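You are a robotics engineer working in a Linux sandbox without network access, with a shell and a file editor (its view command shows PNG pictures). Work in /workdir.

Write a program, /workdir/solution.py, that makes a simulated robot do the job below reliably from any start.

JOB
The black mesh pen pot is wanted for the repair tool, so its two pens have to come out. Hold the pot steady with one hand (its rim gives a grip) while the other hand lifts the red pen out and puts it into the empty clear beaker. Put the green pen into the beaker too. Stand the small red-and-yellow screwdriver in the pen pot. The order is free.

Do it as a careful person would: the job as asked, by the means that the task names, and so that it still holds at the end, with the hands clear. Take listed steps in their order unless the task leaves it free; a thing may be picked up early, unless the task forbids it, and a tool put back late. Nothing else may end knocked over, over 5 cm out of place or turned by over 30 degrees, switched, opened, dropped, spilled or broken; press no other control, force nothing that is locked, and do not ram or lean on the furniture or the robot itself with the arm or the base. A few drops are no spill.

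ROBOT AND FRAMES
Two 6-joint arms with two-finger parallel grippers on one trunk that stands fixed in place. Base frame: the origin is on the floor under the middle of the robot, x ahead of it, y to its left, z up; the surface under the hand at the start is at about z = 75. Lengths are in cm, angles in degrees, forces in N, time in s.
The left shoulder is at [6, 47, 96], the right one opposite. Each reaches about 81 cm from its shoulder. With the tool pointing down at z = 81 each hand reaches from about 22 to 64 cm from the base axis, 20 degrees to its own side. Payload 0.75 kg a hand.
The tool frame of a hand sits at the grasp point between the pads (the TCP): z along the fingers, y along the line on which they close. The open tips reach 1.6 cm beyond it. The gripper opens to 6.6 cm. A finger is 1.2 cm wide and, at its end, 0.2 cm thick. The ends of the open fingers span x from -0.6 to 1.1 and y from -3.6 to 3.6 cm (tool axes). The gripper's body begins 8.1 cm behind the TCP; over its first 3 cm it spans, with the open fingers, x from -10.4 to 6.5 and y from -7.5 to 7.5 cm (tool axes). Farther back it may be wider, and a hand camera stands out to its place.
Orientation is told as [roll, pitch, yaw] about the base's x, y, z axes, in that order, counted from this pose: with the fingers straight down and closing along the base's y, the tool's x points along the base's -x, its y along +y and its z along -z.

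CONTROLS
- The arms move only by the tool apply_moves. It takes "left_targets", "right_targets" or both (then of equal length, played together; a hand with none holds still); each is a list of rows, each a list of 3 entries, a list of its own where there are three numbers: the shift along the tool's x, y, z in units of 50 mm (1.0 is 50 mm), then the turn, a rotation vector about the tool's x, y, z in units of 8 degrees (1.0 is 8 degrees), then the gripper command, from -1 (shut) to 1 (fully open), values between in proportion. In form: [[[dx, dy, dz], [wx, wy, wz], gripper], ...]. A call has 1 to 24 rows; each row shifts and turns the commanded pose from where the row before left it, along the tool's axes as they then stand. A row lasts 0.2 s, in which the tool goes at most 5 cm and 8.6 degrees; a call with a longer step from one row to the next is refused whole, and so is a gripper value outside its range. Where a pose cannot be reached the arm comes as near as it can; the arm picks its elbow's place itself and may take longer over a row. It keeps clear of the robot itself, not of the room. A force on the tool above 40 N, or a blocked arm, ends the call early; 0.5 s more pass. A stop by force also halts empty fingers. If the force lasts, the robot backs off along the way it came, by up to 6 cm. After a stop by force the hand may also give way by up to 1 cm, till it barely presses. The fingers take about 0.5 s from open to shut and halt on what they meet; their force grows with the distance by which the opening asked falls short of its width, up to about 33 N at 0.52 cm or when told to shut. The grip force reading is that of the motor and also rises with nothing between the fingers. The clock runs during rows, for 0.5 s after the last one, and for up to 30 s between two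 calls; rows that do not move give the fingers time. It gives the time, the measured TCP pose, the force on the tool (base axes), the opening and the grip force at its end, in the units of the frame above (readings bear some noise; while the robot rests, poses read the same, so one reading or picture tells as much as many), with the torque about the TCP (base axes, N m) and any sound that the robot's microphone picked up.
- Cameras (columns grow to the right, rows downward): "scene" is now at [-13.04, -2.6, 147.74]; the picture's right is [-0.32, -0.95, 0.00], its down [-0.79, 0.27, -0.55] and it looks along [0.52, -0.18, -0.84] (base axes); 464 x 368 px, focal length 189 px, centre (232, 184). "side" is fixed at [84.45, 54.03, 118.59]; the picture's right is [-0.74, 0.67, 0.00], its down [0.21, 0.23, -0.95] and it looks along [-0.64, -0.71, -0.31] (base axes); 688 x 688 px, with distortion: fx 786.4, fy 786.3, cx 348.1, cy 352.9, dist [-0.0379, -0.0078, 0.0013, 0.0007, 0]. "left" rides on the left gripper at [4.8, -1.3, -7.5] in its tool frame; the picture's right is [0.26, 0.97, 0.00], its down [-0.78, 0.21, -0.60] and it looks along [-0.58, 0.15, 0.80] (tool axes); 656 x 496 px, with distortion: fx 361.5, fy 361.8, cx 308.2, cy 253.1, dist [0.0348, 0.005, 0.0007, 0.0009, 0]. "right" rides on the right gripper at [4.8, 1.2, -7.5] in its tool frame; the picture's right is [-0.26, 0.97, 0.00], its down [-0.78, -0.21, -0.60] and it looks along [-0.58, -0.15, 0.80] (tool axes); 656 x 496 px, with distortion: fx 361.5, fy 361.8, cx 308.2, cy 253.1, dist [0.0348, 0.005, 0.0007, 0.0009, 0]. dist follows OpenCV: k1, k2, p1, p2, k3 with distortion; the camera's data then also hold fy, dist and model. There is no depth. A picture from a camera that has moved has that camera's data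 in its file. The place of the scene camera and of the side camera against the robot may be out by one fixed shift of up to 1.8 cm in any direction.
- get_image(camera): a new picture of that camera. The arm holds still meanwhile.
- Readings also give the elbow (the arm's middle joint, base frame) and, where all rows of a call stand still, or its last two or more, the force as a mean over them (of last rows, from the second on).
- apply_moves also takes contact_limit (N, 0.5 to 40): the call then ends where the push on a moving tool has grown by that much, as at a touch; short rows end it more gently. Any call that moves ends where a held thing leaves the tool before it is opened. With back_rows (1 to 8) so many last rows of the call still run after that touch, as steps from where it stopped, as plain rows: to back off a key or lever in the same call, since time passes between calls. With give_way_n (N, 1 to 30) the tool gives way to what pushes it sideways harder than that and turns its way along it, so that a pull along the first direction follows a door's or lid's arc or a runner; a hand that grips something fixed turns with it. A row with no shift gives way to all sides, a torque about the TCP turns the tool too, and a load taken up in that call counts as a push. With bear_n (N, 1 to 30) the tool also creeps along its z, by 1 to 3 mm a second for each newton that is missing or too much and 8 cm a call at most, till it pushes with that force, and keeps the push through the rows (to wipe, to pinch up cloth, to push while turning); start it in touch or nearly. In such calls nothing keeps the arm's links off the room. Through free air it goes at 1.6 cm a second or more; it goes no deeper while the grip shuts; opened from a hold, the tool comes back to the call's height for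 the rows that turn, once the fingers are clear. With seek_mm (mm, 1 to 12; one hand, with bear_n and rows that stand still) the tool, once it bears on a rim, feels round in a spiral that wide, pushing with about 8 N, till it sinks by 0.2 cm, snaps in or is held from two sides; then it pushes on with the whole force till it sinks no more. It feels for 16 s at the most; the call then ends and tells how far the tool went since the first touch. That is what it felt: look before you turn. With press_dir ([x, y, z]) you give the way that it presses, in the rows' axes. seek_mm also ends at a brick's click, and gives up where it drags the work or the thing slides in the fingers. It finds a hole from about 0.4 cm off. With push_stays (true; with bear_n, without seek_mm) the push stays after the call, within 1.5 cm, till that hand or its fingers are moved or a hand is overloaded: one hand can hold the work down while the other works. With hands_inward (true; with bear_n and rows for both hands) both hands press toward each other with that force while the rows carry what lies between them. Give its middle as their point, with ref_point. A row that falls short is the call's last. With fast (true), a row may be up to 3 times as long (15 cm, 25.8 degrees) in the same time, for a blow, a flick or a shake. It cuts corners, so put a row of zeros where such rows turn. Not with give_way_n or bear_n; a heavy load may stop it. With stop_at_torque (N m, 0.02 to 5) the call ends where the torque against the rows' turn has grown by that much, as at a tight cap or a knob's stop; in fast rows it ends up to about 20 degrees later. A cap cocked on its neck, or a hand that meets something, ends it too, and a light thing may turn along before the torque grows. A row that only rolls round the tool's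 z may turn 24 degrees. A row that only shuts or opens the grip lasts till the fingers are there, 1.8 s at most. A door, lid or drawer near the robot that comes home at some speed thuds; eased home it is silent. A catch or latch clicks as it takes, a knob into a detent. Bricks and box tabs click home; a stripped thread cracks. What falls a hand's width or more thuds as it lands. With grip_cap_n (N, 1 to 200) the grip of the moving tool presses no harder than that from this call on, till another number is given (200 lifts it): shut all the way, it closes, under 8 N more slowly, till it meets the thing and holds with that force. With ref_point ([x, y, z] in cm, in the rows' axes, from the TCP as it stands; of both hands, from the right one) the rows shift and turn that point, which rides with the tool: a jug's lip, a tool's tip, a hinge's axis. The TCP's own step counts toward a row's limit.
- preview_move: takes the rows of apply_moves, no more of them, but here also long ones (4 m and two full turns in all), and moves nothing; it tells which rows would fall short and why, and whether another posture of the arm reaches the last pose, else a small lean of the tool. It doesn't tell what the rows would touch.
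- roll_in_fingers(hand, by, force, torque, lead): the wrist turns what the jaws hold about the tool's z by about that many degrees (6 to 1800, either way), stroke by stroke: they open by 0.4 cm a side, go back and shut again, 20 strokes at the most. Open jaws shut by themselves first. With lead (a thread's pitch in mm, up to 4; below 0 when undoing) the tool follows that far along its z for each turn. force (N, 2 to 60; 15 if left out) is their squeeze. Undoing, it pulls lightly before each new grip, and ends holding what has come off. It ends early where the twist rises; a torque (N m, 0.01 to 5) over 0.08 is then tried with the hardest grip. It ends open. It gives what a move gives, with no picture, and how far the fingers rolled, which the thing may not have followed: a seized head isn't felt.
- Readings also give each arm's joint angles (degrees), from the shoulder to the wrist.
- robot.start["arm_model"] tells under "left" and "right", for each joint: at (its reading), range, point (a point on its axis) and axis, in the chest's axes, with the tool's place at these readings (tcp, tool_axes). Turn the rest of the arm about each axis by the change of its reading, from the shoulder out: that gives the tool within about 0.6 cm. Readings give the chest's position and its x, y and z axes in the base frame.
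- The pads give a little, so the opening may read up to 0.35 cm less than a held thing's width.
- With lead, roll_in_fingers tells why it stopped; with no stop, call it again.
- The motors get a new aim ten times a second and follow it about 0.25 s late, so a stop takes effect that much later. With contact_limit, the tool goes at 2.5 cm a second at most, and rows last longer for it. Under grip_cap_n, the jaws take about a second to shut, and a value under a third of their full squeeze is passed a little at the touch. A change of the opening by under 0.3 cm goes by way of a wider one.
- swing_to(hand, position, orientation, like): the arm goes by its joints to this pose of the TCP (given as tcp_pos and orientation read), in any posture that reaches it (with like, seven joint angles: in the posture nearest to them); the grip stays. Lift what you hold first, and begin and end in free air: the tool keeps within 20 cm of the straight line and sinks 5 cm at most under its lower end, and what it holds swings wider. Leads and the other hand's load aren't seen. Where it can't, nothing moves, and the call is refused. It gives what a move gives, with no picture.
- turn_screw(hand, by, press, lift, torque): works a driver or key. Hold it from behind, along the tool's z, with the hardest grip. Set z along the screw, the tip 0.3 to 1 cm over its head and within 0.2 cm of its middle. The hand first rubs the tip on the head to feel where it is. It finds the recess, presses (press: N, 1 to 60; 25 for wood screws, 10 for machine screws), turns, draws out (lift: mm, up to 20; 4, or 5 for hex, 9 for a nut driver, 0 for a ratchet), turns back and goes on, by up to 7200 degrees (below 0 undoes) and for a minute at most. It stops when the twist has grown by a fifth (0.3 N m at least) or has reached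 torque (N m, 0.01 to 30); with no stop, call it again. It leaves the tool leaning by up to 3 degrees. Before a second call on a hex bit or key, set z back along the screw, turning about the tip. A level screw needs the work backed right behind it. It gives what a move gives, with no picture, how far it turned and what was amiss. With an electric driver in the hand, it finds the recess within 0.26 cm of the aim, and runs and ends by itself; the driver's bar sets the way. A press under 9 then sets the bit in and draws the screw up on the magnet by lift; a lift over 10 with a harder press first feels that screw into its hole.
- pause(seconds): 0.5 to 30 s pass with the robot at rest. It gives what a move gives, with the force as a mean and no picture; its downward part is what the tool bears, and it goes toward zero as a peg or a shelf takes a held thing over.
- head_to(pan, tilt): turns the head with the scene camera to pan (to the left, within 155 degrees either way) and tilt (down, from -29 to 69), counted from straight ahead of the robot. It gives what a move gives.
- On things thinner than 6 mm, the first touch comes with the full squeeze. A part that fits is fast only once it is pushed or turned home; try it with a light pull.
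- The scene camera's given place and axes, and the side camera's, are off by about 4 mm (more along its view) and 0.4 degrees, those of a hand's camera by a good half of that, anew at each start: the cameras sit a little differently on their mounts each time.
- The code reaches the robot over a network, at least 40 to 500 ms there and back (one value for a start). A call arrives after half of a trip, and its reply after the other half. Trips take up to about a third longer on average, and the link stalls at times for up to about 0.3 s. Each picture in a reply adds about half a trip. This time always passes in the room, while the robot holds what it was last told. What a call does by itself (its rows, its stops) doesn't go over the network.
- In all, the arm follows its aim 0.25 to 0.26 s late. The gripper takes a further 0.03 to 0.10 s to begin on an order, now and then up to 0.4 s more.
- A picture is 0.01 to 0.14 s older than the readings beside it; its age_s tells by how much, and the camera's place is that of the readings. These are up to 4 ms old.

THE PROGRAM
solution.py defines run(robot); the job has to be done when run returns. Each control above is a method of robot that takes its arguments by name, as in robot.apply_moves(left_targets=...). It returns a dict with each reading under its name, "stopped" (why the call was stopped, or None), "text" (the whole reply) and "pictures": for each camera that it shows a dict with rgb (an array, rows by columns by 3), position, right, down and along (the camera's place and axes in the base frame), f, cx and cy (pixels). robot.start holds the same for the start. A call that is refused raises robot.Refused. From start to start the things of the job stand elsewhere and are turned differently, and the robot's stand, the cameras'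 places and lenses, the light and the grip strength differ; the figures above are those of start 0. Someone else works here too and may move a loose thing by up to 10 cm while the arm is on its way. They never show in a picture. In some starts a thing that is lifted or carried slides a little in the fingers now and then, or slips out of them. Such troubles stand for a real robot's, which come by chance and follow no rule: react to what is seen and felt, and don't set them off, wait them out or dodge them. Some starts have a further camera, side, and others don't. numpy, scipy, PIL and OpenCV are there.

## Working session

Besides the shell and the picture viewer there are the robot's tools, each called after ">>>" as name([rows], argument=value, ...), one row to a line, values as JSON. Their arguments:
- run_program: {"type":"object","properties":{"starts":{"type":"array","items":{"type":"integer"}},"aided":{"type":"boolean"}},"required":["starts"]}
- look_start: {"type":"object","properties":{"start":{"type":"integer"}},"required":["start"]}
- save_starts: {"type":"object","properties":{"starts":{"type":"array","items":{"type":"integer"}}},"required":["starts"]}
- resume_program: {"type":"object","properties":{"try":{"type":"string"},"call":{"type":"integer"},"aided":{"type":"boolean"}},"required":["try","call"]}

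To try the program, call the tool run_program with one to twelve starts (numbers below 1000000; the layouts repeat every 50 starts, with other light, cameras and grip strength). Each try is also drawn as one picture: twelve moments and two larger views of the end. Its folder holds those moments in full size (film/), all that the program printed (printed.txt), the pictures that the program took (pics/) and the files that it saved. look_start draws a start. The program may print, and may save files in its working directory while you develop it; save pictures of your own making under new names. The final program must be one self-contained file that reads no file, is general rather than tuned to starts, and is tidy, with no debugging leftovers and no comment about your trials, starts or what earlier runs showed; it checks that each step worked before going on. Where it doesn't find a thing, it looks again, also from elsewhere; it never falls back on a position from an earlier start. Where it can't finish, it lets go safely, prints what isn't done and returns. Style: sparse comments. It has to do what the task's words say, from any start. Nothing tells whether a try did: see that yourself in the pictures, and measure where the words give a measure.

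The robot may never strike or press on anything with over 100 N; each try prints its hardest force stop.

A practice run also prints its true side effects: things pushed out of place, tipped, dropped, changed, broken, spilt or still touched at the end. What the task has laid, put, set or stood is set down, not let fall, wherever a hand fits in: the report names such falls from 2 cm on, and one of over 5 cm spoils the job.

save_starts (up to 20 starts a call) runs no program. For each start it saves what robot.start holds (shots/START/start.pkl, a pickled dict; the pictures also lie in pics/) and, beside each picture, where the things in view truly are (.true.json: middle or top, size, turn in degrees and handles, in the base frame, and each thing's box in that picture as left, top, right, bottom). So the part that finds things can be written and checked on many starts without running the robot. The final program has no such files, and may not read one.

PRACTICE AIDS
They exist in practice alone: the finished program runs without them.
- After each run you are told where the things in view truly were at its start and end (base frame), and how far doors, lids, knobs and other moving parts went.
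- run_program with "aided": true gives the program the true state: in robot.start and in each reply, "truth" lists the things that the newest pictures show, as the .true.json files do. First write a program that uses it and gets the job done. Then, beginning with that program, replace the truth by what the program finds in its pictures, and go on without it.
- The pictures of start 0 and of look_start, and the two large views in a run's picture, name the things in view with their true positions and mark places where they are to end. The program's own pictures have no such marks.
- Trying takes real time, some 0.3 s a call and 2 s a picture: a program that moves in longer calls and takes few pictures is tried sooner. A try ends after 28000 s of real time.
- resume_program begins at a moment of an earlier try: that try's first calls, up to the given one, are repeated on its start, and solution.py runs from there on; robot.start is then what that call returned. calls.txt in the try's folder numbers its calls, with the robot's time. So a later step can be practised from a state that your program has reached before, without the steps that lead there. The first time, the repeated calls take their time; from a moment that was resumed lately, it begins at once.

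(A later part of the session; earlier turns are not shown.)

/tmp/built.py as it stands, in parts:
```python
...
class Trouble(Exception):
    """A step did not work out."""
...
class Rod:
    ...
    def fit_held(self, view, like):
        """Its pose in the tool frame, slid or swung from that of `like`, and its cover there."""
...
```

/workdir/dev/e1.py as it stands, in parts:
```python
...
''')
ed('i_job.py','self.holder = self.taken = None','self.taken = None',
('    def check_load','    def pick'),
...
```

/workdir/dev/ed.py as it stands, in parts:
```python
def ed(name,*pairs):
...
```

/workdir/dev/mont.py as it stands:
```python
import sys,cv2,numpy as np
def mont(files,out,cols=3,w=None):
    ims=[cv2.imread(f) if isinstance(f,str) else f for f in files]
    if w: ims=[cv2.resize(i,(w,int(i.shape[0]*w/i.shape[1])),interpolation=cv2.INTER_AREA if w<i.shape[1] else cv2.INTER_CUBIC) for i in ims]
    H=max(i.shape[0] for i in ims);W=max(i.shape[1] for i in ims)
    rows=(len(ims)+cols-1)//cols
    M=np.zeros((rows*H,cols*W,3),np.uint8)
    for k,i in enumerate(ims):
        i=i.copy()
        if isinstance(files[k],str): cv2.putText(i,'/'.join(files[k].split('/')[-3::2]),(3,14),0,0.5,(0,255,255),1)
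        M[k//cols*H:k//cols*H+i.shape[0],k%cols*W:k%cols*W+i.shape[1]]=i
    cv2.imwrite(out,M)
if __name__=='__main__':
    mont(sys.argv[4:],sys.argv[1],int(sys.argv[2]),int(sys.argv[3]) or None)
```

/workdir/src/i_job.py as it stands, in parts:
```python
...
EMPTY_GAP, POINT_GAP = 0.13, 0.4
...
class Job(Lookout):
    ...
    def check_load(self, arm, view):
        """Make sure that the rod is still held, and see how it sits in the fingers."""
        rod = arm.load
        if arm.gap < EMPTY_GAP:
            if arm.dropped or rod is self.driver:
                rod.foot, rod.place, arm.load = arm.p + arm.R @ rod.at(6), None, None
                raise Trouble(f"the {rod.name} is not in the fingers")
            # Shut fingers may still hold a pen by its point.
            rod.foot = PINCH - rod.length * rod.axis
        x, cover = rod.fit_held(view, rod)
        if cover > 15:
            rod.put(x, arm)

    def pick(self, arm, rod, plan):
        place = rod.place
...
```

```bash
cd /workdir; cat src/f_rod.py
```

```text
class Rod:
    """A pen or screwdriver, measured from the foot on which it is to stand.

    shape: (distance, radius); bands: (from, to, map that stands out there);
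    borders: (distance, side on which the map is higher, map); metal, grips: (from, to).
    """

    def __init__(self, name, shape, bands, borders, metal, grips):
        self.name, self.shape, self.metal, self.grips = name, np.array(shape).T, metal, grips
        self.length, self.girth = shape[-1][0], self.shape[1].max()
        self.bands, self.free_gap = bands, 2 * self.girth + 0.9
        marks = [(s, turn, 0, channel) for a, b, channel in bands for turn in (-90, 90)
                 for s in np.linspace(a, b, int((b - a) / 0.4) + 1)]
        marks += [(s, turn, side, channel) for s, side, channel in borders
                  for turn in (-24, -8, 8, 24)]
        self.marks = np.array(marks).T
        self.foot = self.axis = self.place = None

    def radius(self, s):
        return np.interp(s, *self.shape)

    def at(self, s):
        return self.foot + np.multiply.outer(s, self.axis)

    def spheres(self, count=12):
        s = np.linspace(0.3, self.length - 0.3, count)
        return np.c_[self.at(s), self.radius(s)]

    def outline(self, view, x, tilt):
        """Edge pixels for the foot at x[:3] and the axis through x[3:]."""
        s, turn, side, channel = self.marks[..., None]
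        axis = unit(x[..., None, 3:] - x[..., None, :3])
        centre = x[..., None, :3] + s * axis
        across = unit(np.cross(axis, view.true_eye(tilt) - centre))
        radial = np.cos(turn * DEG) * np.cross(across, axis) + np.sin(turn * DEG) * across
        inward = np.where(side, side * axis, -radial)
        uv, normal = drawn(view, centre + self.radius(s) * radial, inward, tilt)
        return uv, normal, channel[:, 0].astype(int)

    def band(self, view, x, tilt, index=0):
        """For points along a band: whether they are in sight, and whether its colour is there."""
        a, b, channel = self.bands[index]
        axis = unit(x[..., None, 3:] - x[..., None, :3])
        uv = view.pixels(x[..., None, :3] + np.linspace(a, b, 12)[:, None] * axis, tilt)
        return sample(view.free, uv), view.tint(uv, channel)

    def colour(self, view, x, tilt):
        free, tinted = self.band(view, x, tilt)
        share = dot(free, tinted) / np.maximum(free.sum(-1), 3)
        for index in range(1, len(self.bands)):
            free, tinted = self.band(view, x, tilt, index)
            share *= 1 - 0.7 * np.mean(free * (1 - tinted), axis=-1)
        return share

    def glint(self, view, x, tilt):
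        """The share of the metal part that shows streaks along the rod."""
        points = x[:3] + np.linspace(*self.metal, 10)[:, None] * unit(x[3:] - x[:3])
        uv, width = view.pixels(points, tilt), 0.2 * view.scale(points[0])
        along = unit(uv[-1] - uv[0])
        across = along[::-1] * [1, -1]
        probes = uv + np.linspace(-width, width, 9)[:, None, None] * across
        slope = sample(view.slopes(0.5)[DARK], probes)
        streak = np.mean(abs(slope @ across) - abs(slope @ along), axis=0)
        return np.mean(np.clip(streak / 0.08, 0, 1) * sample(view.free, uv))

    def contrast(self, view, guesses, tilt):
        """A rough score of each guess's edges."""
        scale = view.scale(np.median(guesses[:, 3:], axis=0))
        uv, normal, channel = self.outline(view, guesses, tilt)
        slopes, score = view.slopes(max(0.2 * scale, 1.5), WIRE * scale), 0
        for c in set(channel):
            pick = channel == c
            rise = dot(sample(slopes[c], uv[:, pick]), normal[:, pick])
            score = score + dot(np.tanh(rise / 0.12), sample(view.free, uv[:, pick]))
        return score

    def plausible(self, view, x, others):
        """Low for poses that are seen end on or that pass through other rods."""
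        axis = unit(x[..., 3:] - x[..., :3])
        sine = norm(np.cross(axis, unit(view.eye - x[..., :3])), axis=-1)
        s = np.linspace(0.5, 0.85 * self.length, 24)[:, None]
        line = x[..., None, :3] + s * axis[..., None, :]
        weight = np.clip(sine / 0.4, 0.4, 1)
        for other in others:
            apart = distances(line, other.spheres(30)[:26, :3]).min((-1, -2))
            weight = weight * np.clip(apart / 0.75, 0.4, 1)
        return weight

    def fit(self, view, guesses, belief, tilt, others=()):
        """The best fit and its quality; belief(guess) gives a prior's mean and covariance."""
        def outline(x):
            return self.outline(view, x, tilt)

        guesses = guesses[np.argsort(-self.colour(view, guesses, tilt))[:1500]]
        score = self.contrast(view, guesses, tilt) * self.plausible(view, guesses, others)
        scale = view.scale(np.median(guesses[:, 3:], axis=0))
        grain, fits = np.clip(scale / 18, 0.7, 1.6), []
        slopes = view.slopes(grain, WIRE * scale)
        for _ in range(10):
            guess = guesses[np.argmax(score)]
            score = score - 0.15 * score.max() * np.exp(-norm(guesses - guess, axis=1) / 2)
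            prior, cov = belief(guess)
            x, _, matched, visible = fit_outline(outline, slopes, view.free, guess, prior, cov,
                                                 grain * np.array([5, 3.5, 2.5, 2.5]), 2.0)
            matched -= 0.5 * (x - prior) @ np.linalg.solve(cov, x - prior)
            matched *= self.colour(view, x, tilt) * self.plausible(view, x, others)
            fits.append((matched * (1 + self.glint(view, x, tilt)), matched / max(visible, 20), x))
        _, quality, x = max(fits, key=lambda fit: fit[0])
        return x, quality

    def fit_standing(self, view, vessel, tilt, others=()):
        """The rod stands on the vessel's floor and leans on its rim."""
        n, level = 8000, min(vessel.height, self.length - 1.2)
        give = 0.12 if self.length > vessel.height + 3 else 0.8

        def belief(guess):
            along = np.r_[0, 0, 0, unit(np.cross(UP, guess[3:] - vessel.foot))]
            return guess, np.diag([0.6, 0.6, 0.2, give, give, 0.02]) ** 2 + np.outer(along, along)

        foot = disc(n, vessel.bore - self.radius(0) + 0.1) + (FLOOR + 0.1) * UP
        head = heading(azimuths(n)) * (vessel.bore - 1.15 * self.girth) + level * UP
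        guesses = np.hstack([vessel.foot + foot, vessel.foot + head])
        return self.fit(view, guesses, belief, tilt, others)

    def fit_lying(self, view, allowed):
        """Guesses start from pixels of the rod's colour whose spots on the table are allowed."""
        a, b, channel = self.bands[0]
        tint = view.maps[channel] - cv2.blur(view.maps[channel], (61, 61))
        rows, columns = np.nonzero((tint > 0.5 * TINT[channel]) * view.free)
        spots = view.spots(np.c_[columns, rows], TABLE + self.radius(self.grips[0]))
        spots = spots[allowed(spots)]
        if not len(spots):
            return None, 0
        cells = np.unique(np.round(spots / 0.3), axis=0) * 0.3
        n = min(60 * len(cells) + 4000, 40000)
        seeds = cells[RNG.integers(len(cells), size=n)] + RNG.uniform(-0.15, 0.15, (n, 3))
        seeds[:, 2] = spots[0, 2]
        axis = heading(azimuths(n))
        foot = seeds - RNG.triangular(a, (a + b) / 2, b, (n, 1)) * axis
        loose = np.kron(np.ones((2, 2)), np.diag([1, 1, 0.25])) + np.diag([0.5, 0.5, 0.2] * 2)
        return self.fit(view, np.hstack([foot, foot + self.length * axis]),
                        lambda guess: (guess, loose), np.zeros(3))

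    def fit_held(self, view, like):
        """Its pose in the tool frame, slid or swung from that of `like`, and its cover there."""
        s = (PINCH - like.foot) @ like.axis
        sigma, fits = [0.3, 0.2, 3 * DEG, 1 * DEG], []
        for spreads in ((1.5, 0.4), (6, 1.5, 0.4)):
            best = np.zeros(4)
            for spread in spreads:
                change = best + spread * RNG.normal(size=(1000, 4)) * RNG.uniform(size=(1000, 4))
                change[:2] = np.zeros(4), best
                slide, aside, swing, skew = (change * sigma).T[..., None]
                slide = np.minimum(slide, self.length - s)
                axis = about(1, swing[:, 0]) @ like.axis + skew * [0, 1, 0]
                foot = like.at(s) + aside * np.cross(like.axis, [0, 1, 0]) - (s + slide) * axis
                cover = self.cover(view, view.p + foot @ view.R.T, axis @ view.R.T)
                doubt = np.sum(np.log1p(change[:, ::2] ** 2) + change[:, 1::2] ** 2 / 2, axis=1)
                score = cover - (1.5 + 0.01 * abs(cover)) * (doubt + 2 * (doubt > 0))
                k = np.argmax(score)
                best = change[k]
            fits.append((score[k], np.r_[foot[k], foot[k] + axis[k]], cover[k]))
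        return max(fits, key=lambda fit: fit[0])[1:]

    def cover(self, view, foot, axis):
        """The length in pixels over which the bands stand out from both sides, less the rest."""
        across = unit(np.cross(axis, view.eye - foot))[:, None]
        offsets, total = np.array([-0.6, 0, 0.6, -1.8, 1.8])[:, None, None, None] * across, 0
        offsets[:3] += 0.85 * np.cross(across, axis[:, None])
        for a, b, channel in self.bands:
            if channel != DARK:
                s = np.linspace(a - 0.2, b + 0.2, 24)[:, None]
                uv = view.pixels(foot[:, None] + s * axis[:, None] + self.radius(s) * offsets)
                tint = sample(view.maps[channel] - view.levels[channel], uv) / TINT[channel]
                beside = tint[3:].max(0, initial=0)
                tint = np.clip((tint[:3] - beside) / np.maximum(1 - beside, 0.4), 0, 1)
                vote = np.maximum(2 * tint - 1, -sample(view.free, uv[:3]))
                total = total + dot(vote, norm(np.gradient(uv[:3], axis=2), axis=-1)).mean(0)
        return total

    def cover_near(self, view, shift):
        """The most cover that the rod has about where a shift would have taken it."""
        foot = self.foot + shift + RNG.normal(0, 1.1, (4000, 3))
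        return self.cover(view, foot, unit(self.axis + RNG.normal(0, 0.08, foot.shape))).max()

    def carried(self, pivot):
        """A copy of the rod as it would sit in the fingers."""
        rod = copy(self)
        rod.axis = -heading(0, pivot)
        rod.foot = PINCH - self.grips[1] * rod.axis
        return rod

    def put(self, x, place):
        self.foot, self.axis, self.place = x[:3], unit(x[3:] - x[:3]), place


def track(view, rods, tilt, spread):
    """Shift standing rods as one onto their edges; returns the share of those that were seen."""
    def outline(shift):
        parts = [rod.outline(view, x + shift, tilt) for rod, x in zip(rods, ends)]
        return [np.concatenate(part) for part in zip(*parts)]

    ends = [rod.at([0, 11]).ravel() for rod in rods]
    along = np.r_[0, 0, 0, unit(np.cross(UP, ends[0][3:] - rods[0].place.foot))]
    cov = spread ** 2 * (np.diag([1, 1, 0.5, 0.4, 0.4, 0.1]) ** 2 + np.outer(along, along))
    shifts = RNG.multivariate_normal(np.zeros(6), cov, 800)
    score = sum(rod.contrast(view, x + shifts, tilt) for rod, x in zip(rods, ends))
    start = shifts[np.argmax(score - 0.3 * dot(shifts @ np.linalg.inv(cov), shifts))]
    slopes = view.slopes(1.5, WIRE * view.scale(ends[0][3:]))
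    shift, _, matched, visible = fit_outline(outline, slopes, view.free, start, np.zeros(6), cov,
                                             (5, 4, 4), 2.0)
    for rod, x in zip(rods, ends):
        rod.put(x + shift, rod.place)
    return matched / max(visible, 12)


def pen(name, channel):
    return Rod(name, [(0, 0.42), (4, 0.5), (8.7, 0.48), (12.1, 0.42), (12.2, 0.33), (14.2, 0.08)],
               [(0.5, 8.4, channel), (9, 11.9, DARK)], [(0.1, 1, channel), (8.7, -1, channel)],
               (12.4, 13.8), (9.2, 12.2))


def screwdriver():
    shape = [(0, 0.12), (3.75, 0.14), (3.8, 0.33), (4.5, 0.42), (4.6, 0.53), (5.8, 0.65),
             (7.6, 0.65), (8.15, 0.5), (8.8, 0.62), (9.4, 0.66), (10, 0.62), (10.65, 0.52),
             (11.05, 0.68), (11.35, 0.87), (11.65, 0.6)]
    return Rod("screwdriver", shape,
               [(7.2, 10.45, RED), (4.1, 6.95, YELLOW), (11.35, 11.35, YELLOW)],
               [(3.8, 1, RED), (4.55, -1, RED), (7.07, 1, RED), (10.65, -1, RED)],
               (0.5, 3.5), (9.3, 9.6))
```

```bash
cd /workdir; cat src/g_plan.py; cat dev/theld.py
```

```text
# ---------------------------------------------------------------- planning

RIM_GAP, PEN_GAP, TABLE_GAP, LOOK_GAP = 2.6, 1.6, 2.2, 4.6
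# The fingertips meet the table when they seem this far above a lying rod's underside.
# The screwdriver seems lower still at the pivots at which the camera looks straight down on it.
TOUCH = 0.27
DRIVER_TOUCH = (-68, 45, 70, 105), (TOUCH, 0.5, 0.5, TOUCH)
# By the pivot in degrees: a cost for how badly the hand's camera sees a held rod and its goal.
BLINDNESS = (-50, -22, 0, 8, 25, 55), (2.8, 4.5, 0.7, 0, 0, 1)


class Plans:
    """Candidate poses, as arrays with one entry for each; indexing selects among them."""

    def __init__(self, **fields):
        vars(self).update(fields)

    def __getitem__(self, index):
        return Plans(**{name: values[index] for name, values in vars(self).items()})

    def best(self, count):
        """Cheap but varied ones: each is marked down for the cheaper ones that are turned alike."""
        plans = self[np.isfinite(self.cost)]
        cells = np.round(2.5 * plans.R[..., ::2]).reshape(-1, 6) @ 7 ** np.arange(6)
        order = np.lexsort((plans.cost, cells))
        rank = np.arange(len(order)) - np.searchsorted(cells[order], cells[order])
        return plans[order[np.argsort(plans.cost[order] + 200 / count * rank)[:count]]]

    def least(self):
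        return self.cost.min(initial=np.inf)

    def first(self, purpose):
        if self.least() == np.inf:
            raise NoRoom(f"no free pose {purpose}")
        return self[np.argmin(self.cost)]


def penalty(value, poor, wanted):
    """A cost that rises from 0 at the wanted value through 1 at the poor one."""
    return (shortfall(value, wanted) / (wanted - poor)) ** 2


def barrier(value, least, wanted):
    return np.where(value > least, penalty(value, least, wanted), np.inf)


class Bench:
    """What is known of the things and the arms, and the poses that it leaves free."""

    def __init__(self, robot):
        self.robot = robot
        self.left, self.right = Arm(robot, "left"), Arm(robot, "right")
        self.left.other, self.right.other = self.right, self.left
        self.vessels = self.pot, self.beaker = pen_pot(), beaker()
        self.pens, self.driver = [pen("red pen", RED), pen("green pen", GREEN)], screwdriver()
        self.red, self.rods = self.pens[0], self.pens + [self.driver]
        self.unconfirmed = set()
        self.holder = None

    def contents(self, vessel):
        return [rod for rod in self.rods if rod.place is vessel]

    @staticmethod
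    def padded(arm, q, gap=None):
        """The arm's spheres, grown by what its unknown tilt may add."""
        centres, radii = arm.spheres(q, gap)
        lever = norm(centres - arm.forward(q)[0][..., None, :], axis=-1)
        return centres, radii + np.minimum(0.06 * lever, 1)

    def room(self, arm, q, gap=None, close=False, alone=False):
        """Clearance at postures; with `close` the fingers and load may come near the work."""
        centres, radii = self.padded(arm, q, gap)
        x, y, z = np.moveaxis(centres, -1, 0)
        free = np.minimum(z - TABLE, outside(CLUTTER_FRONT - x, z - CLUTTER_TOP))
        for vessel in self.vessels:
            if vessel.foot is None:
                free = np.minimum(free, outside(STAND_FRONT - x, z - TABLE - 14))
                continue
            aside = norm(centres[..., :2] - vessel.foot[:2], axis=-1) - vessel.radius
            above = z - vessel.foot[2] - vessel.height
            berth = 0 if close else 1
            free = np.minimum(free, outside(aside - berth, above - 2 * berth))
            for top in (rod.spheres()[-4:] for rod in self.contents(vessel)):
                free = np.minimum(free, (distances(centres, top[:, :3]) - top[:, 3]).min(-1))
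        if close:
            free[..., FINGERS_AND_LOAD] = np.inf
        free = np.minimum.reduce([free, outside(x - STAND_FRONT, z - STAND_TOP),
                                  outside(CORNER_X - x, CORNER_Y - y), BACK - x])
        if not alone:
            others, sizes = self.padded(arm.other, arm.other.q)
            free = np.minimum(free, (distances(centres, others) - sizes).min(-1))
        own = distances(centres[..., HOUSING, :], centres[..., FOREARM, :]).min((-1, -2)) - 5
        return np.minimum((free - radii).min(-1), own)

    def route(self, arm, goal, gap):
        """Corners of a free way in joint space to a posture."""
        t = np.linspace(0, 1, 17)[1:, None]
        ends = np.array([arm.q, goal])
        given = self.room(arm, ends, gap)
        for count, scatter in ((1, 0), (50, 0.15), (120, 0.3), (200, 0.5)):
            share = RNG.uniform(0.15, 0.85, (count, 1))
            detour = scatter * RNG.normal(size=(count, 6)) / EFFORT ** 0.5
            via = arm.q + share * (goal - arm.q) + detour
            paths = np.concatenate([arm.q + t * (via[:, None] - arm.q),
                                    via[:, None] + t * (goal - via[:, None])], 1)
            away = distances(arm.forward(paths)[0], arm.forward(ends)[0])
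            wanted = np.minimum((given - 0.3 + 0.2 * away).min(-1), 2.0)
            fine = (self.room(arm, paths, gap) > wanted).all(1) & (arm.leeway(via) > -3 * DEG)
            if fine.any():
                length = norm((via[:, None] - ends) * EFFORT, axis=-1).sum(1)
                return [via[np.argmin(np.where(fine, length, np.inf))], goal]
        raise NoRoom(f"no free way for the {arm.name} arm")

    def rate(self, arm, plans, gap, alone=False):
        """Add the arm's share to the costs: at the entry, the pose itself and along the exit."""
        stations = [plans.entry] + [share * plans.exit for share in np.linspace(0, 1, 5)]
        plans.q = arm.solve(plans.p[:, None] + np.stack(stations, 1), plans.R[:, None])
        plans.cost = (plans.cost + 2 * barrier(arm.leeway(plans.q).min(1), 0, 15 * DEG)
                      + 4 * penalty(plans.q[:, :2, 2].min(1) - arm.crook, 22 * DEG, 36 * DEG)
                      + barrier(-np.ptp(plans.q, axis=1).max(1), -70 * DEG, -30 * DEG)
                      + 0.3 * norm((plans.q[:, 0] - arm.q) * EFFORT, axis=1))
        plans = plans.best(1500)
        plans.cost += 4 * barrier(self.room(arm, plans.q, gap, True, alone).min(1), 0, 2.2)
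        return plans

    @staticmethod
    def eye_cost(arm, p, R, point):
        """A cost for the other arm's standing between a hand's camera and a point."""
        eye = (p + R @ arm.eye)[:, None]
        line = point + np.linspace(0.2, 0.9, 8)[:, None] * (eye - point)
        centres, radii = arm.other.spheres(arm.other.q)
        return 0.5 * shortfall((distances(line, centres) - radii).min((1, 2)), 2.5)

    def view_pose(self, arm, point, distance, leans, near=None, shunned=()):
        """A posture from which the point shows above the fingers, off the shunned directions."""
        n = 3000
        back = heading(azimuths(n), RNG.uniform(*leans, n) * DEG)
        row = -0.48 if arm.load else -0.3
        sight = np.c_[RNG.uniform(-0.1, 0.1, n), np.full(n, row), np.ones(n)] @ arm.sight
        R = frame(-back, RNG.normal(size=(n, 3))) @ inverse(frame(sight, [1, 0, 0]))
        extra = RNG.exponential(0.2, n)
        p = point + back * distance * (1 + extra[:, None]) - R @ arm.eye
        q = arm.solve(p, R)
        cost = (2 * extra + barrier(arm.leeway(q), 0, 10 * DEG) + self.eye_cost(arm, p, R, point)
                + norm((q - (arm.q if near is None else near)) * EFFORT, axis=1))
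        for direction in shunned:
            cost += 3 * shortfall(angle_between(back, direction), 38 * DEG)
        plans = Plans(q=q, R=R, cost=cost).best(500)
        plans.cost += barrier(self.room(arm, plans.q, None if arm.load else FULL_GAP), 0.5, 3)
        return plans.first("to look from").q

    def rim_grasps(self, arm):
        n, pot = 700, self.pot
        radial = heading(azimuths(n))
        along = np.cross(UP, radial) * RNG.choice([-1, 1], (n, 1))
        slant = RNG.uniform(38, 60, (n, 1)) * DEG
        z = np.sin(slant) * along - np.cos(slant) * UP
        R = frame(z, np.cross(radial, z) * RNG.choice([-1, 1], (n, 1)))
        depth = 0.45 + 0.9 * np.cos(slant)
        ahead = depth * np.tan(slant) + 0.2 * (R[:, 2, :1] > 0)
        p = pot.foot + 3.62 * radial + (pot.height - depth) * UP + ahead * along - R @ TIP
        entry = 4.5 * unit(UP - z)
        cost = (2 * shortfall(-slant[:, 0], -45 * DEG)
                + 2 * barrier(finger_room(p, R, RIM_GAP, pot.spheres()), -0.3, 0.15))
        for rod in self.contents(pot):
            clear = finger_room(p + np.array([0, 0.5, 1])[:, None, None] * entry, R, RIM_GAP,
                                rod.spheres(24)[12:]).min(0)
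            cost += 2 * barrier(clear, 0.3, 1.5)
        return self.rate(arm, Plans(p=p, R=R, entry=entry, exit=entry, cost=cost), RIM_GAP, True)

    @staticmethod
    def pinches(arm, rod, z, by_head=True):
        """Pinches across a rod; `pivot` is the angle from the tool's z to the rod's foot."""
        closing = np.cross(z, rod.axis) * RNG.choice([-1, 1], (len(z), 1))
        s = RNG.uniform(rod.grips[0] if by_head else 1, rod.grips[1], len(z))
        R = frame(z, np.cross(closing, z))
        p = rod.at(s) - R @ PINCH
        pivot = np.arctan2(-R[..., 0] @ rod.axis, -z @ rod.axis)
        cost = (barrier(-angle_between(z, -UP), -72 * DEG, -30 * DEG)
                + barrier(arm.leeway(arm.solve(p, R)), 0, DEG))
        if by_head:
            cost += (1.7 * barrier(-abs(pivot), -90 * DEG, -45 * DEG)
                     + np.interp(pivot / DEG, *BLINDNESS) + 0.5 * shortfall(-s, -10.5))
        return Plans(p=p, R=R, s=s, pivot=pivot, cost=cost)

    def table_grasps(self, arm, rod, exits, by_head=True):
        n, across = len(exits), unit(np.cross(UP, rod.axis))
        z = -UP @ rotation(RNG.uniform(-50, 50, (n, 1)) * DEG * across)
        plans = self.pinches(arm, rod, z, by_head)
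        lowest = (plans.p + plans.R @ TIP)[:, 2] - 0.5 * abs(plans.R[:, 2, 0])
        touch = np.interp(plans.pivot / DEG, *DRIVER_TOUCH) if rod is self.driver else TOUCH
        under = rod.at(plans.s)[:, 2] - np.maximum(rod.radius(plans.s), 0.45) + touch
        plans.p += z * ((under - lowest) / z[:, 2])[:, None]
        plans.entry, plans.exit = 5 * unit(UP - z), exits
        walls = np.vstack([vessel.spheres()[::2] - [0, 0, depth, 0]
                           for vessel in self.vessels for depth in (3, 5, 7, 9)])
        way = plans.p + np.linspace(0, 1, 4)[:, None, None] * exits
        plans.cost += 6 * barrier(finger_room(way, plans.R, TABLE_GAP, walls).min(0), -0.4, 1.2)
        return plans

    def pulls(self, arm, rod):
        """Grasps anywhere on a lying rod, with exits that take its head to open ground."""
        plans = self.table_grasps(arm, rod, disc(6000, 16) + 2 * UP, by_head=False)
        # The last two points are where the hand needs room to take the rod by its head.
        points = rod.at(np.r_[np.linspace(0, rod.length, 8), 9, 14])
        way = points + np.linspace(0, 1, 7)[:, None, None, None] * plans.exit[:, None]
        clear = way[..., 0] - STAND_FRONT
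        for vessel in self.vessels:
            clear = np.minimum(clear, norm((way - vessel.foot)[..., :2], axis=-1) - vessel.radius)
        plans.cost += (barrier((clear - np.minimum(clear[0], 1.5))[..., :8].min((0, 2)), -0.4, 0)
                       + 6 * barrier(clear[-1, :, 8:].min(1), 3, 10)
                       + 3 * penalty(CLUTTER_FRONT - way[-1, :, :8, 0].max(1), -2, 1))
        return self.rate(arm, plans, TABLE_GAP, True)

    def rod_grasps(self, arm, rod, alone=False):
        n, vessel = 40000, rod.place
        if vessel not in self.vessels:
            plans = self.table_grasps(arm, rod, np.tile(7 * UP, (1000, 1)))
            return self.rate(arm, plans, TABLE_GAP, alone)
        z = -heading(azimuths(n), np.arccos(RNG.uniform(0.33, 1, n)))
        plans = self.pinches(arm, rod, z)
        aside = RNG.uniform(-1, 1, (n, 3)) * [0.3, 0.6, 0] * RNG.choice([0, 1, 1], (n, 1))
        y, steep = plans.R[..., 1], RNG.choice([0, 0.4, 1, 3], (n, 1))
        plans.p += turned(plans.R, aside)
        plans.entry = 5 * unit(rod.axis + steep * (UP - y * y[:, 2:]))
        feet = np.mean([other.foot for other in self.contents(vessel)], axis=0)
        plans.exit = np.tile(vessel.foot + (vessel.height + 2.5) * UP - feet, (n, 1))
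        plans.cost += norm(aside, axis=1) / 2
        sight = turned(inverse(plans.R), vessel.foot + 2 * UP - plans.p - plans.entry) - arm.eye
        _, down, along = arm.sight @ sight.T
        plans.cost += np.minimum(penalty(np.arctan2(down, along), -34 * DEG, -26 * DEG), 4)
        body = rod.at(np.linspace(*rod.grips, 12) + 0.25)
        plans.cost += 4 * barrier(bite(plans.p, plans.R, PEN_GAP, body), 0.1, 0.65)
        rim = vessel.spheres()
        rim = rim[norm(rim[:, :3] - rod.at(11), axis=1) < 4]
        plans = plans[finger_room(plans.p, plans.R, PEN_GAP, rim) > 0].best(n)
        way = plans.p + np.array([0, 0.12, 0.25, 0.45])[:, None, None] * plans.entry
        swept = -bite(way, plans.R, PEN_GAP, rim[:, :3]) - rim[0, 3]
        clear = np.minimum(finger_room(way, plans.R, PEN_GAP, rim), swept)
        plans.cost += 2 * barrier(clear.min(0), -0.05, 0.4)
        ends = TIP + [[x, y * (PEN_GAP / 2 + 0.12), 0] for x in (-0.4, 0, 0.4) for y in (-1, 1)]
        ends = plans.p[:, None] + ends @ inverse(plans.R)
        for other in self.contents(vessel):
            top = other.spheres(36)[20:]
            over = finger_room(plans.p + plans.entry, plans.R, PEN_GAP, top)
            past = np.cross(other.at(other.length) - ends, unit(plans.entry)[:, None])
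            plans.cost += barrier(over, 0.3, 1.5) + 8 * penalty(norm(past, axis=2).min(1), 0, 0.8)
            if other is not rod:
                # A finger that comes down along a neighbour just wedges it aside.
                weight = 0.7 + 8 * angle_between(plans.entry, other.axis)
                beside = finger_room(way, plans.R, PEN_GAP, top).min(0)
                plans.cost += weight * penalty(beside, -1, 0.2)
                plans.cost += 9 * penalty(-bite(way, plans.R, PEN_GAP, top[:, :3]).max(0), 0, 0.65)
        plans = plans.best(1500)
        plans.cost += self.eye_cost(arm, plans.p + plans.entry, plans.R, rod.at(8)) * (not alone)
        plans = self.rate(arm, plans, PEN_GAP, alone)
        # At these pivots the rod shows only between the fingers, which have to open for a look.
        opened = self.room(arm, plans.q[:, 0], LOOK_GAP, True, alone)
        plans.cost += (plans.pivot < 0) * penalty(opened, 0, 1)
        return plans

    def placings(self, arm, rod, vessel, alone=False):
        """Poses that stand the held rod on the vessel's floor, leaning toward the rim."""
        n = 10000
        foot = disc(n, vessel.bore - rod.radius(0) - 0.4)
        head = disc(n, vessel.bore - rod.girth - 0.4)
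        axis = unit(head + vessel.height * UP - foot)
        R = frame(axis, RNG.normal(size=(n, 3))) @ frame(rod.axis, [0, 1, 0]).T
        margin = vessel.bore - np.maximum(norm(foot, axis=1) + rod.radius(0),
                                          norm(head, axis=1) + rod.girth)
        gate = head * RNG.uniform(size=(n, 1))
        entry = (gate + vessel.height * UP - foot) * (1 + 2 / vessel.height)
        cost = (2 * barrier(margin, 0.3, 1.3) + 0.25 * (vessel.bore - dot(head, unit(head - foot)))
                + 1.5 * penalty(vessel.bore - norm(gate, axis=1), 1, 2.8))
        foot += vessel.foot + (FLOOR + 0.5) * UP
        plans = Plans(p=foot - R @ rod.foot, R=R, entry=entry,
                      exit=5 * unit(0.6 * UP - R[..., 2]), cost=cost)
        plans.cost += (barrier(-angle_between(R[..., 2], -UP), -80 * DEG, -35 * DEG)
                       + barrier(arm.leeway(arm.solve(plans.p, R)), 0, DEG))
        for neighbour in self.contents(vessel):
            lines = foot + np.linspace(0, 14, 20)[:, None, None, None] * [axis, unit(entry)]
            spheres = neighbour.spheres(20)
            clear = (distances(lines, spheres[:, :3]) - spheres[:, 3]).min((0, 1, 3)) - rod.girth
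            plans.cost += 5 * barrier(clear, -0.2, 1.2)
            plans.cost += 2 * barrier(finger_room(plans.p, R, rod.free_gap, spheres[12:]), 0, 1)
        plans = plans.best(2500)
        over_rim = finger_room(plans.p, plans.R, rod.free_gap, vessel.spheres())
        plans.cost += 2 * barrier(over_rim, 0, 1)
        return self.rate(arm, plans, rod.free_gap, alone)

    def transfers(self, arm, rod, vessel, alone):
        """Grasps of a rod, rated also by how well it can then be stood in the vessel."""
        plans = self.rod_grasps(arm, rod, alone)
        pivots = np.array([-90, -68, -45, -15, 5, 20, 40, 68, 90]) * DEG
        alone = alone or self.red.place is not self.pot
        costs = [self.placings(arm, rod.carried(pivot), vessel, alone).least() for pivot in pivots]
        plans.cost += 0.7 * np.interp(plans.pivot, pivots, np.minimum(costs, 30))
        return plans

    def holds(self, holder):
        """Grasps of the pot's rim, rated also by the room that they leave the other hand."""
        worker, plans = holder.other, self.rim_grasps(holder).best(150)
        centres, radii = self.padded(holder, plans.q[:, 1], 0.5)

        def beside(options):
            options = options.best(160)
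            others, sizes = self.padded(worker, options.q[:, 1:], PEN_GAP)
            clear = np.reshape([((distances(others, c) - r).min(-1) - sizes).min((1, 2))
                                for c, r in zip(centres, radii)], (len(radii), len(sizes)))
            return (options.cost + 4 * barrier(clear, 0.7, 2.7)).min(1, initial=np.inf)

        placings = self.placings(worker, self.red.carried(25 * DEG), self.beaker, alone=True)
        unheld = placings.least() + 10 * (self.red.place is self.pot)
        plans.cost += 1.3 * np.minimum(beside(placings), unheld)
        takes = np.array([beside(self.rod_grasps(worker, rod, alone=True))
                          for rod in self.pens if rod.place is self.pot])
        plans.cost += takes.min(0) + 0.5 * np.minimum(takes.max(0), 10)
        return plans
from rp import *
import os
def desc(r):
    s=(TIP-[0,0,.45]-r.foot)@r.axis; return 's%.1f pv%.0f y%.0f'%(s,np.arctan2(-r.axis[0],-r.axis[2])/DEG,np.arcsin(r.axis[1])/DEG)
ims=[]
for run in sys.argv[1:]:
    cur=None; lastn=-99
    for v in rviews(run,lambda r:r['arms'][r['arm']]['load']):
        l=v.arm.load
        if cur is None or cur.name!=l.name or v.n-lastn>12: cur=l; print('\n'+run,l.name,desc(l),end=': ')
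        lastn=v.n; x,q=cur.fit_held(v,cur); r=mk(l.name); r.put(x,None)
        print('[%d %s q%.0f g%.2f]'%(v.n,desc(r),q,v.arm.gap),end=' ')
        if q>20: cur=r
        im=show(v); dots(im,r.outline(v,(v.p+r.at([0,1])@v.R.T).ravel(),np.zeros(3))[0],(255,255,0) if q>20 else (255,0,255)); f=f'/tmp/h/{run[:3]}_{run[9:]}_{v.n}.png'; os.makedirs('/tmp/h',exist_ok=True); cv2.imwrite(f,im[:340,190:430]); ims.append(f)
os.system('python mont.py /tmp/m.png 12 165 '+' '.join(ims[:72]))
```

```bash
cd /workdir/dev; cat rp.py | head -80; python theld.py 068_start365; ls ../ | head -50
```

```text
from data import *
g=wrap.load(sorted(glob.glob('/workdir/src/*.py'))); globals().update(g)
def rviews(run,only=None):
    run=run if '/' in run else '/workdir/runs/'+run
    st,log=pickle.load(open(run+'/log.pkl','rb')); V=pickle.load(open(run+'/views.pkl','rb')); rb=types.SimpleNamespace(start=st)
    pics=[o for n,k,o in log if n=='get_image']; files=[f for f in sorted(glob.glob(run+'/pics/*.png')) if '/000_' not in f]
    for rec,o,f in zip(V,pics,files):
        if only and not only(rec): continue
        A={h:Arm(rb,h) for h in('left','right')}
        for h in A:
            vars(A[h]).update(rec['arms'][h]); l=A[h].load
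            if l: A[h].load=mk(l[0]); A[h].load.foot,A[h].load.axis=l[1:]
        h=rec['arm']; pic=dict(o['pictures'][h]); pic['rgb']=cv2.imread(f)[...,::-1].copy()
        v=View(pic,A[h],A['left' if h=='right' else 'right']); v.rec=rec; v.arm=A[h]; v.n=rec['n']; v.truth=o.get('truth'); v.run=run.split('/')[-1]
        yield v
def mk(n): return {'red pen':lambda:pen('red pen',RED),'green pen':lambda:pen('green pen',GREEN),'screwdriver':screwdriver,'pen pot':pen_pot,'beaker':beaker}[n]()
def vessel_of(v):
    f=[f for f in v.rec['fits'] if f[0] in('pen pot','beaker')][-1]; ve=mk(f[0]); ve.foot=f[1][:3]; return ve,f[1][3:]
names=lambda rec:[f[0] for f in rec['fits']]

068_start365 red pen s12.0 pv18 y-2: [39 s11.9 pv33 y5 q94 g0.56] [40 s11.9 pv33 y5 q94 g0.56] [43 s11.9 pv30 y1 q73 g0.56] [45 s12.3 pv30 y0 q73 g0.47] [49 s12.3 pv30 y0 q42 g0.47] 
068_start365 green pen s12.2 pv12 y2: [85 s12.2 pv12 y2 q78 g0.78] [88 s12.2 pv11 y1 q82 g0.78] [90 s12.2 pv11 y1 q75 g0.78] [95 s12.2 pv11 y1 q56 g0.78] 
068_start365 screwdriver s9.6 pv-66 y0: [327 s9.5 pv-66 y0 q119 g1.12] [330 s9.5 pv-66 y0 q130 g1.12] [332 s9.5 pv-66 y0 q131 g1.12] [334 s9.5 pv-66 y0 q133 g1.12] [337 s9.5 pv-66 y0 q131 g1.12] dev
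pics
runs
shots
solution.py
src
start0
```

View /tmp/m.png

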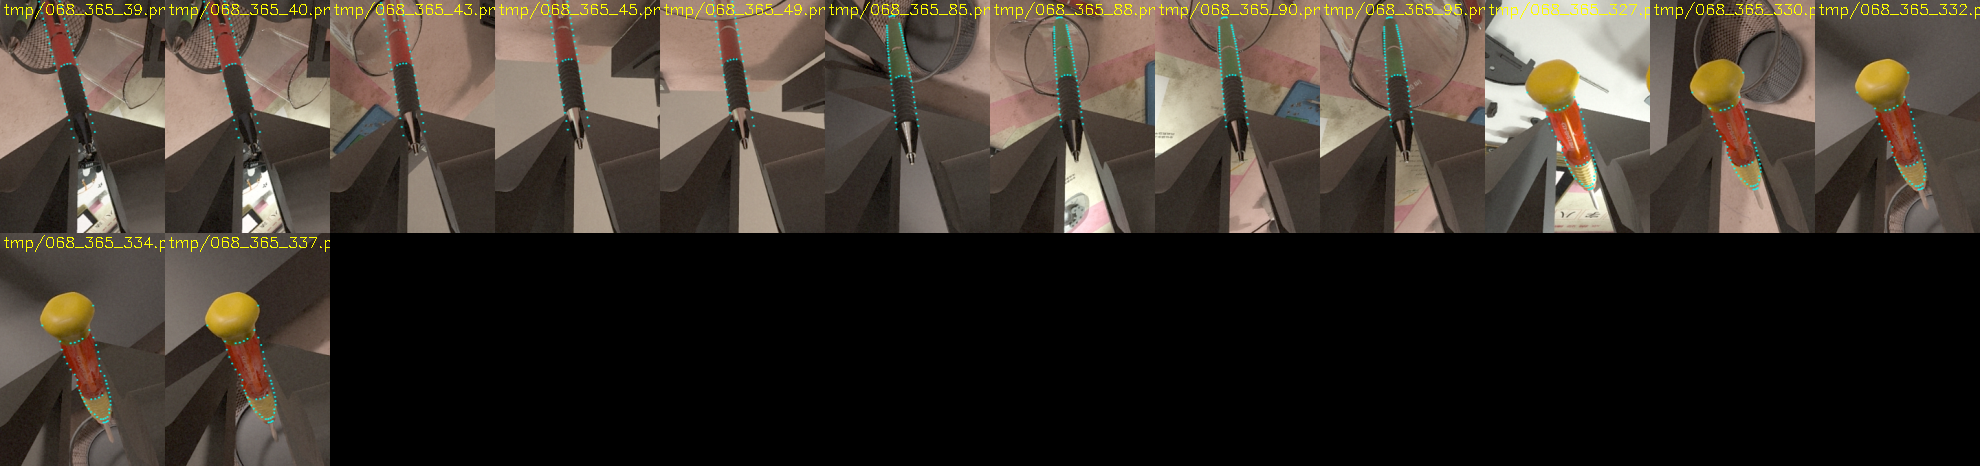

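```bash
cd /workdir; head -70 runs/068_start365/trace.txt | cut -c1-220
```

```text
0 find_vessel  pen pot
3     pen pot wide q [0.89] of 0 [25.05  2.28 75.11] d [-3.95 -7.72  0.11] tilt [-0.1  1.   0.1]
5     pen pot  q [0.75] of 132 [25.02  2.35 75.12] d [-0.04  0.07  0.06] tilt [0.  1.7 0.3]
5 find_vessel  beaker
7     beaker wide q [0.89] of 0 [38.91  9.41 75.01] d [ 9.91 -0.59  0.01] tilt [0.4 0.3 0. ]
9     beaker  q [0.91] of 96 [38.76  9.73 74.94] d [-0.15  0.32 -0.07] tilt [ 0.2  0.6 -0.1]
9 find_rod  red pen
9 look_into left pen pot 
11     pen pot  q [0.8] of 144 [25.06  2.44 75.01] d [ 0.05  0.08 -0.05] tilt [ 0.5  2.  -0.2]
11     red pen q 0.79 [25.12  5.22 75.53] [-0.15 -0.5   0.85]
11     green pen q 0.8 [27.08  4.62 75.46] [-0.18 -0.48  0.86]
11 hold_pot
14     pen pot  q [0.8] of 117 [24.95  2.28 74.89] d [-0.12 -0.15 -0.12] tilt [-0.7  1.9  0.3]
15 close_in left cost 4.1 
16     pen pot  q [0.81] of 72 [24.89  2.12 74.8 ] d [-0.05 -0.16 -0.15] tilt [-1.   2.  -0.2]
17       glide left [22.37  5.31 88.62] err [-0.08  0.14 -0.18] F [4.1, -3.4, -8.0] gap 2.6
18       glide left [22.13  4.78 87.23] err [0.04 0.08 0.07] F [-6.4, 10.5, 4.5] gap 2.6
19       glide left [22.04  4.58 86.59] err [ 0.06 -0.05  0.15] F [-6.7, 11.5, 4.6] gap 2.6
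20       glide left [21.91  4.29 85.89] err [0.11 0.02 0.  ] F [-5.8, 11.3, 4.6] gap 2.6
21       glide left [21.77  4.01 85.18] err [ 0.14 -0.14  0.01] F [1.2, -1.0, 4.1] gap 2.6
22       glide left [21.64  3.72 84.47] err [-0.03  0.11 -0.02] F [1.4, 0.0, 5.1] gap 2.6
23       grip left 0 gap 0.71 25.7
23 look_into right pen pot 
25     pen pot  q [0.77] of 101 [25.13  2.37 75.03] d [0.24 0.25 0.14] tilt [0.6 0.7 0.3]
25     red pen q 0.85 [25.06  5.34 75.51] [-0.13 -0.51  0.85]
25     green pen q 0.85 [26.9   4.63 75.44] [-0.21 -0.48  0.85]
25 pick right red pen cost 7.3 s 12.1 pivot 19
26 close_in right cost 7.3 s 12.1 pivot 19  
27     pen pot  q [0.88] of 67 [24.97  2.3  75.12] d [-0.17 -0.07  0.1 ] tilt [-0.8 -0.6 -0.2]
27     track 2 red pen q 0.56 tool shift [-0.14  0.08  0.16]
27     track 1 red pen q 0.81 tool shift [-0.    0.   -0.01]
28       glide right [22.44 -3.76 91.15] err [-0.31  0.08  0.04] F [-1.5, 1.4, 5.7] gap 1.64
29       glide right [22.68 -2.73 89.45] err [-0.03 -0.04  0.02] F [-3.0, -11.4, 3.6] gap 1.64
30     pen pot  q [0.84] of 62 [24.94  2.25 75.05] d [-0.03 -0.05 -0.  ] tilt [-0.8 -0.5 -0.6]
30     track 2 red pen q 0.47 tool shift [ 0.07 -0.02  0.04]
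30     track 1 red pen q 0.65 tool shift [ 0.01 -0.01 -0.01]
31       glide right [22.72 -2.38 88.8 ] err [ 0.19 -0.05 -0.07] F [-3.3, -11.7, 3.7] gap 1.64
32       glide right [22.79 -1.99 88.12] err [ 0.12 -0.02 -0.03] F [-1.5, -10.7, 4.5] gap 1.64
33       glide right [22.87 -1.6  87.45] err [-0.04  0.03 -0.01] F [-1.7, -10.7, 4.4] gap 1.64
34       glide right [22.94 -1.21 86.78] err [-0.1   0.06  0.03] F [-3.5, -11.0, 3.6] gap 1.64
35       grip right 0 gap 0.78 33.2
36       glide right [22.31 -2.77 94.16] err [-0.16 -0.09 -0.43] F [1.0, 0.5, -10.6] gap 0.56
37 PRINT near g lifted 54
38       glide right [21.99 -3.77 98.67] err [-0.37  0.02  0.04] F [0.3, 2.0, -10.4] gap 0.56
39     held red pen cover 92 s 11.6 pv 39
39     held green pen cover 0 s 12.2 pv -20
39 stand right
40     held red pen cover 82 s 11.0 pv 70
43     beaker  q [0.79] of 90 [38.61  9.67 74.61] d [-0.15 -0.06 -0.36] tilt [ 0.4 -0.7 -0. ]
43     held red pen cover 61 s 11.1 pv 70
44 close_in right cost 0.9  
45     held red pen cover 57 s 11.2 pv 70
45     beaker  q [0.] of 0 [38.61  9.67 74.81] d [0. 0. 0.] tilt [ 0.3 -0.5 -0. ]
46       glide right [36.6   9.37 98.89] err [-0.04  0.09 -0.14] F [15.4, 17.5, -3.7] gap 0.47
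47       glide right [37.36  8.82 90.38] err [-0.03  0.    0.32] F [0.2, 0.1, 5.0] gap 0.47
48       glide right [37.36  8.82 90.38] err [ 0.11 -0.05  0.01] F [1.6, 1.1, 4.8] gap 0.47
49     beaker  q [0.41] of 27 [38.43  9.73 74.85] d [-0.18  0.07  0.05] tilt [-0.  -1.7  0.2]
50       glide right [37.51  8.73 89.64] err [-0.15  0.07 -0.14] F [-14.4, -14.6, 2.7] gap 0.47
51       glide right [37.55  8.7  88.89] err [-0.13  0.08  0.13] F [2.2, 2.0, 4.3] gap 0.37
52       glide right [37.59  8.66 88.14] err [-0.11  0.08  0.18] F [-5.0, -5.8, 4.3] gap 0.37
53       glide right [37.63  8.62 87.4 ] err [-0.09  0.15  0.12] F [2.5, 1.1, 6.4] gap 0.37
54       grip right 1.9 gap 1.86 0.0
55       glide right [38.13  5.72 91.42] err [-0.18 -0.03 -0.5 ] F [13.2, 16.3, -7.3] gap 1.86
55 look_into right beaker 
57     beaker  q [0.85] of 96 [38.66  9.65 74.72] d [ 0.05 -0.02 -0.09] tilt [-1.2 -0.7 -0.1]
57     red pen q 0.01 [37.55 11.47 75.17] [-0.1  -0.03  0.99]
59     beaker  q [0.83] of 96 [38.65  9.66 74.72] d [-0.01  0.02 -0.14] tilt [-1.4 -0.6 -0.2]
59     red pen q 0.01 [36.99 11.53 75.16] [0.12 0.07 0.99]
62     beaker  q [0.78] of 96 [38.58  9.5  74.58] d [-0.07 -0.17 -0.28] tilt [-0.6 -0.9 -0.1]
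62     red pen q 0.04 [40.79 10.17 75.03] [-0.25  0.2   0.95]
```

```bash
cd /workdir; cat > dev/swings.py <<'E'
import re,glob,sys
for f in sorted(glob.glob('/workdir/runs/0[4-6]*/trace.txt')):
    seq=None; out=[]
    for l in open(f):
        m=re.search(r'^(\d+) pick (\w+) (red pen|green pen|screwdriver) cost \S+ s (\S+) pivot (\S+)',l)
        if m: seq=dict(n=m[1],name=m[3],s=float(m[4]),pv=float(m[5]),h=[],g=[]); out.append(seq); continue
        m=re.search(r'held (red pen|green pen|screwdriver) cover (\S+) s (\S+) pv (\S+)',l)
        if m and seq and m[1]==seq['name']: seq['h'].append((int(m[2]),float(m[3]),int(m[4]),seq['g'][-1] if seq['g'] else None))
        m=re.search(r'gap (\S+)',l)
        if m and seq: seq['g'].append(float(m[1]))
    for s in out:
        if s['h'] and max(abs(h[2]-s['pv']) for h in s['h'])>7: print(f.split('/')[-2],s['n'],s['name'],s['s'],s['pv'],s['h'][:6])
E
python dev/swings.py | cut -c1-230; grep -l "held" runs/0[4-6]*/trace.txt | wc -l
```

```text
064_start327 31 red pen 12.2 20.0 [(76, 13.0, 11, 0.74)]
064_start7 34 red pen 12.1 22.0 [(107, 11.3, 46, 0.78)]
065_start312 31 red pen 12.2 15.0 [(32, 14.7, 3, 0.32)]
066_start351 69 green pen 12.0 15.0 [(29, 12.1, 3, 0.36), (41, 13.3, 4, 0.36), (39, 13.3, 4, 0.36), (42, 13.3, 3, 0.27)]
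066_start351 107 screwdriver 9.5 65.0 [(254, 9.3, 66, 1.15), (251, 9.3, 66, 1.15), (262, 9.4, 55, 1.15), (262, 9.4, 55, 1.15), (262, 9.4, 55, 1.15), (259, 9.4, 55, 1.15)]
067_start16 356 red pen 9.3 104.0 [(197, 8.9, 93, 0.9)]
067_start22 84 red pen 12.2 13.0 [(29, 12.4, -3, 0.45), (28, 12.4, -3, 2.6)]
068_start365 25 red pen 12.1 19.0 [(92, 11.6, 39, 0.56), (82, 11.0, 70, 0.56), (61, 11.1, 70, 0.56), (57, 11.2, 70, 0.56)]
44
```

```bash
cd /workdir/dev; cat ed.py; cp -r ../src /tmp/src_before; python - <<'E'
from ed import ed
ed('i_job.py', ('''        if arm.gap < EMPTY_GAP:
            if arm.dropped''','''        x, cover = rod.fit_held(view, rod)
'''), '''        # Shut fingers may still hold a pen by its point.
        if arm.gap < EMPTY_GAP and (arm.dropped or rod is self.driver):
            rod.foot, rod.place, arm.load = arm.p + arm.R @ rod.at(6), None, None
            raise Trouble(f"the {rod.name} is not in the fingers")
        if arm.gap < CONE[0][1] and rod is not self.driver:
            rod.foot = rod.at((PINCH - rod.foot) @ rod.axis - np.interp(arm.gap, *CONE))
''')
E
grep -n "def check_load" -A16 ../src/i_job.py
```

```text
def ed(name,*pairs):
    p='/workdir/src/'+name; s=open(p).read()
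    for a,b in zip(pairs[::2],pairs[1::2]):
        if isinstance(a,tuple):
            i=s.index(a[0]); j=s.index(a[1],i+1); s=s[:i]+b+s[j:]
        else:
            assert s.count(a)==1,(name,s.count(a),a); s=s.replace(a,b)
    open(p,'w').write(s)
110:    def check_load(self, arm, view):
111-        """Make sure that the rod is still held, and see how it sits in the fingers."""
112-        rod = arm.load
113-        # Shut fingers may still hold a pen by its point.
114-        if arm.gap < EMPTY_GAP and (arm.dropped or rod is self.driver):
115-            rod.foot, rod.place, arm.load = arm.p + arm.R @ rod.at(6), None, None
116-            raise Trouble(f"the {rod.name} is not in the fingers")
117-        if arm.gap < CONE[0][1] and rod is not self.driver:
118-            rod.foot = rod.at((PINCH - rod.foot) @ rod.axis - np.interp(arm.gap, *CONE))
119-        x, cover = rod.fit_held(view, rod)
120-        if cover > 15:
121-            rod.put(x, arm)
122-
123-    def pick(self, arm, rod, plan):
124-        place = rod.place
125-
126-        def look(view):
```

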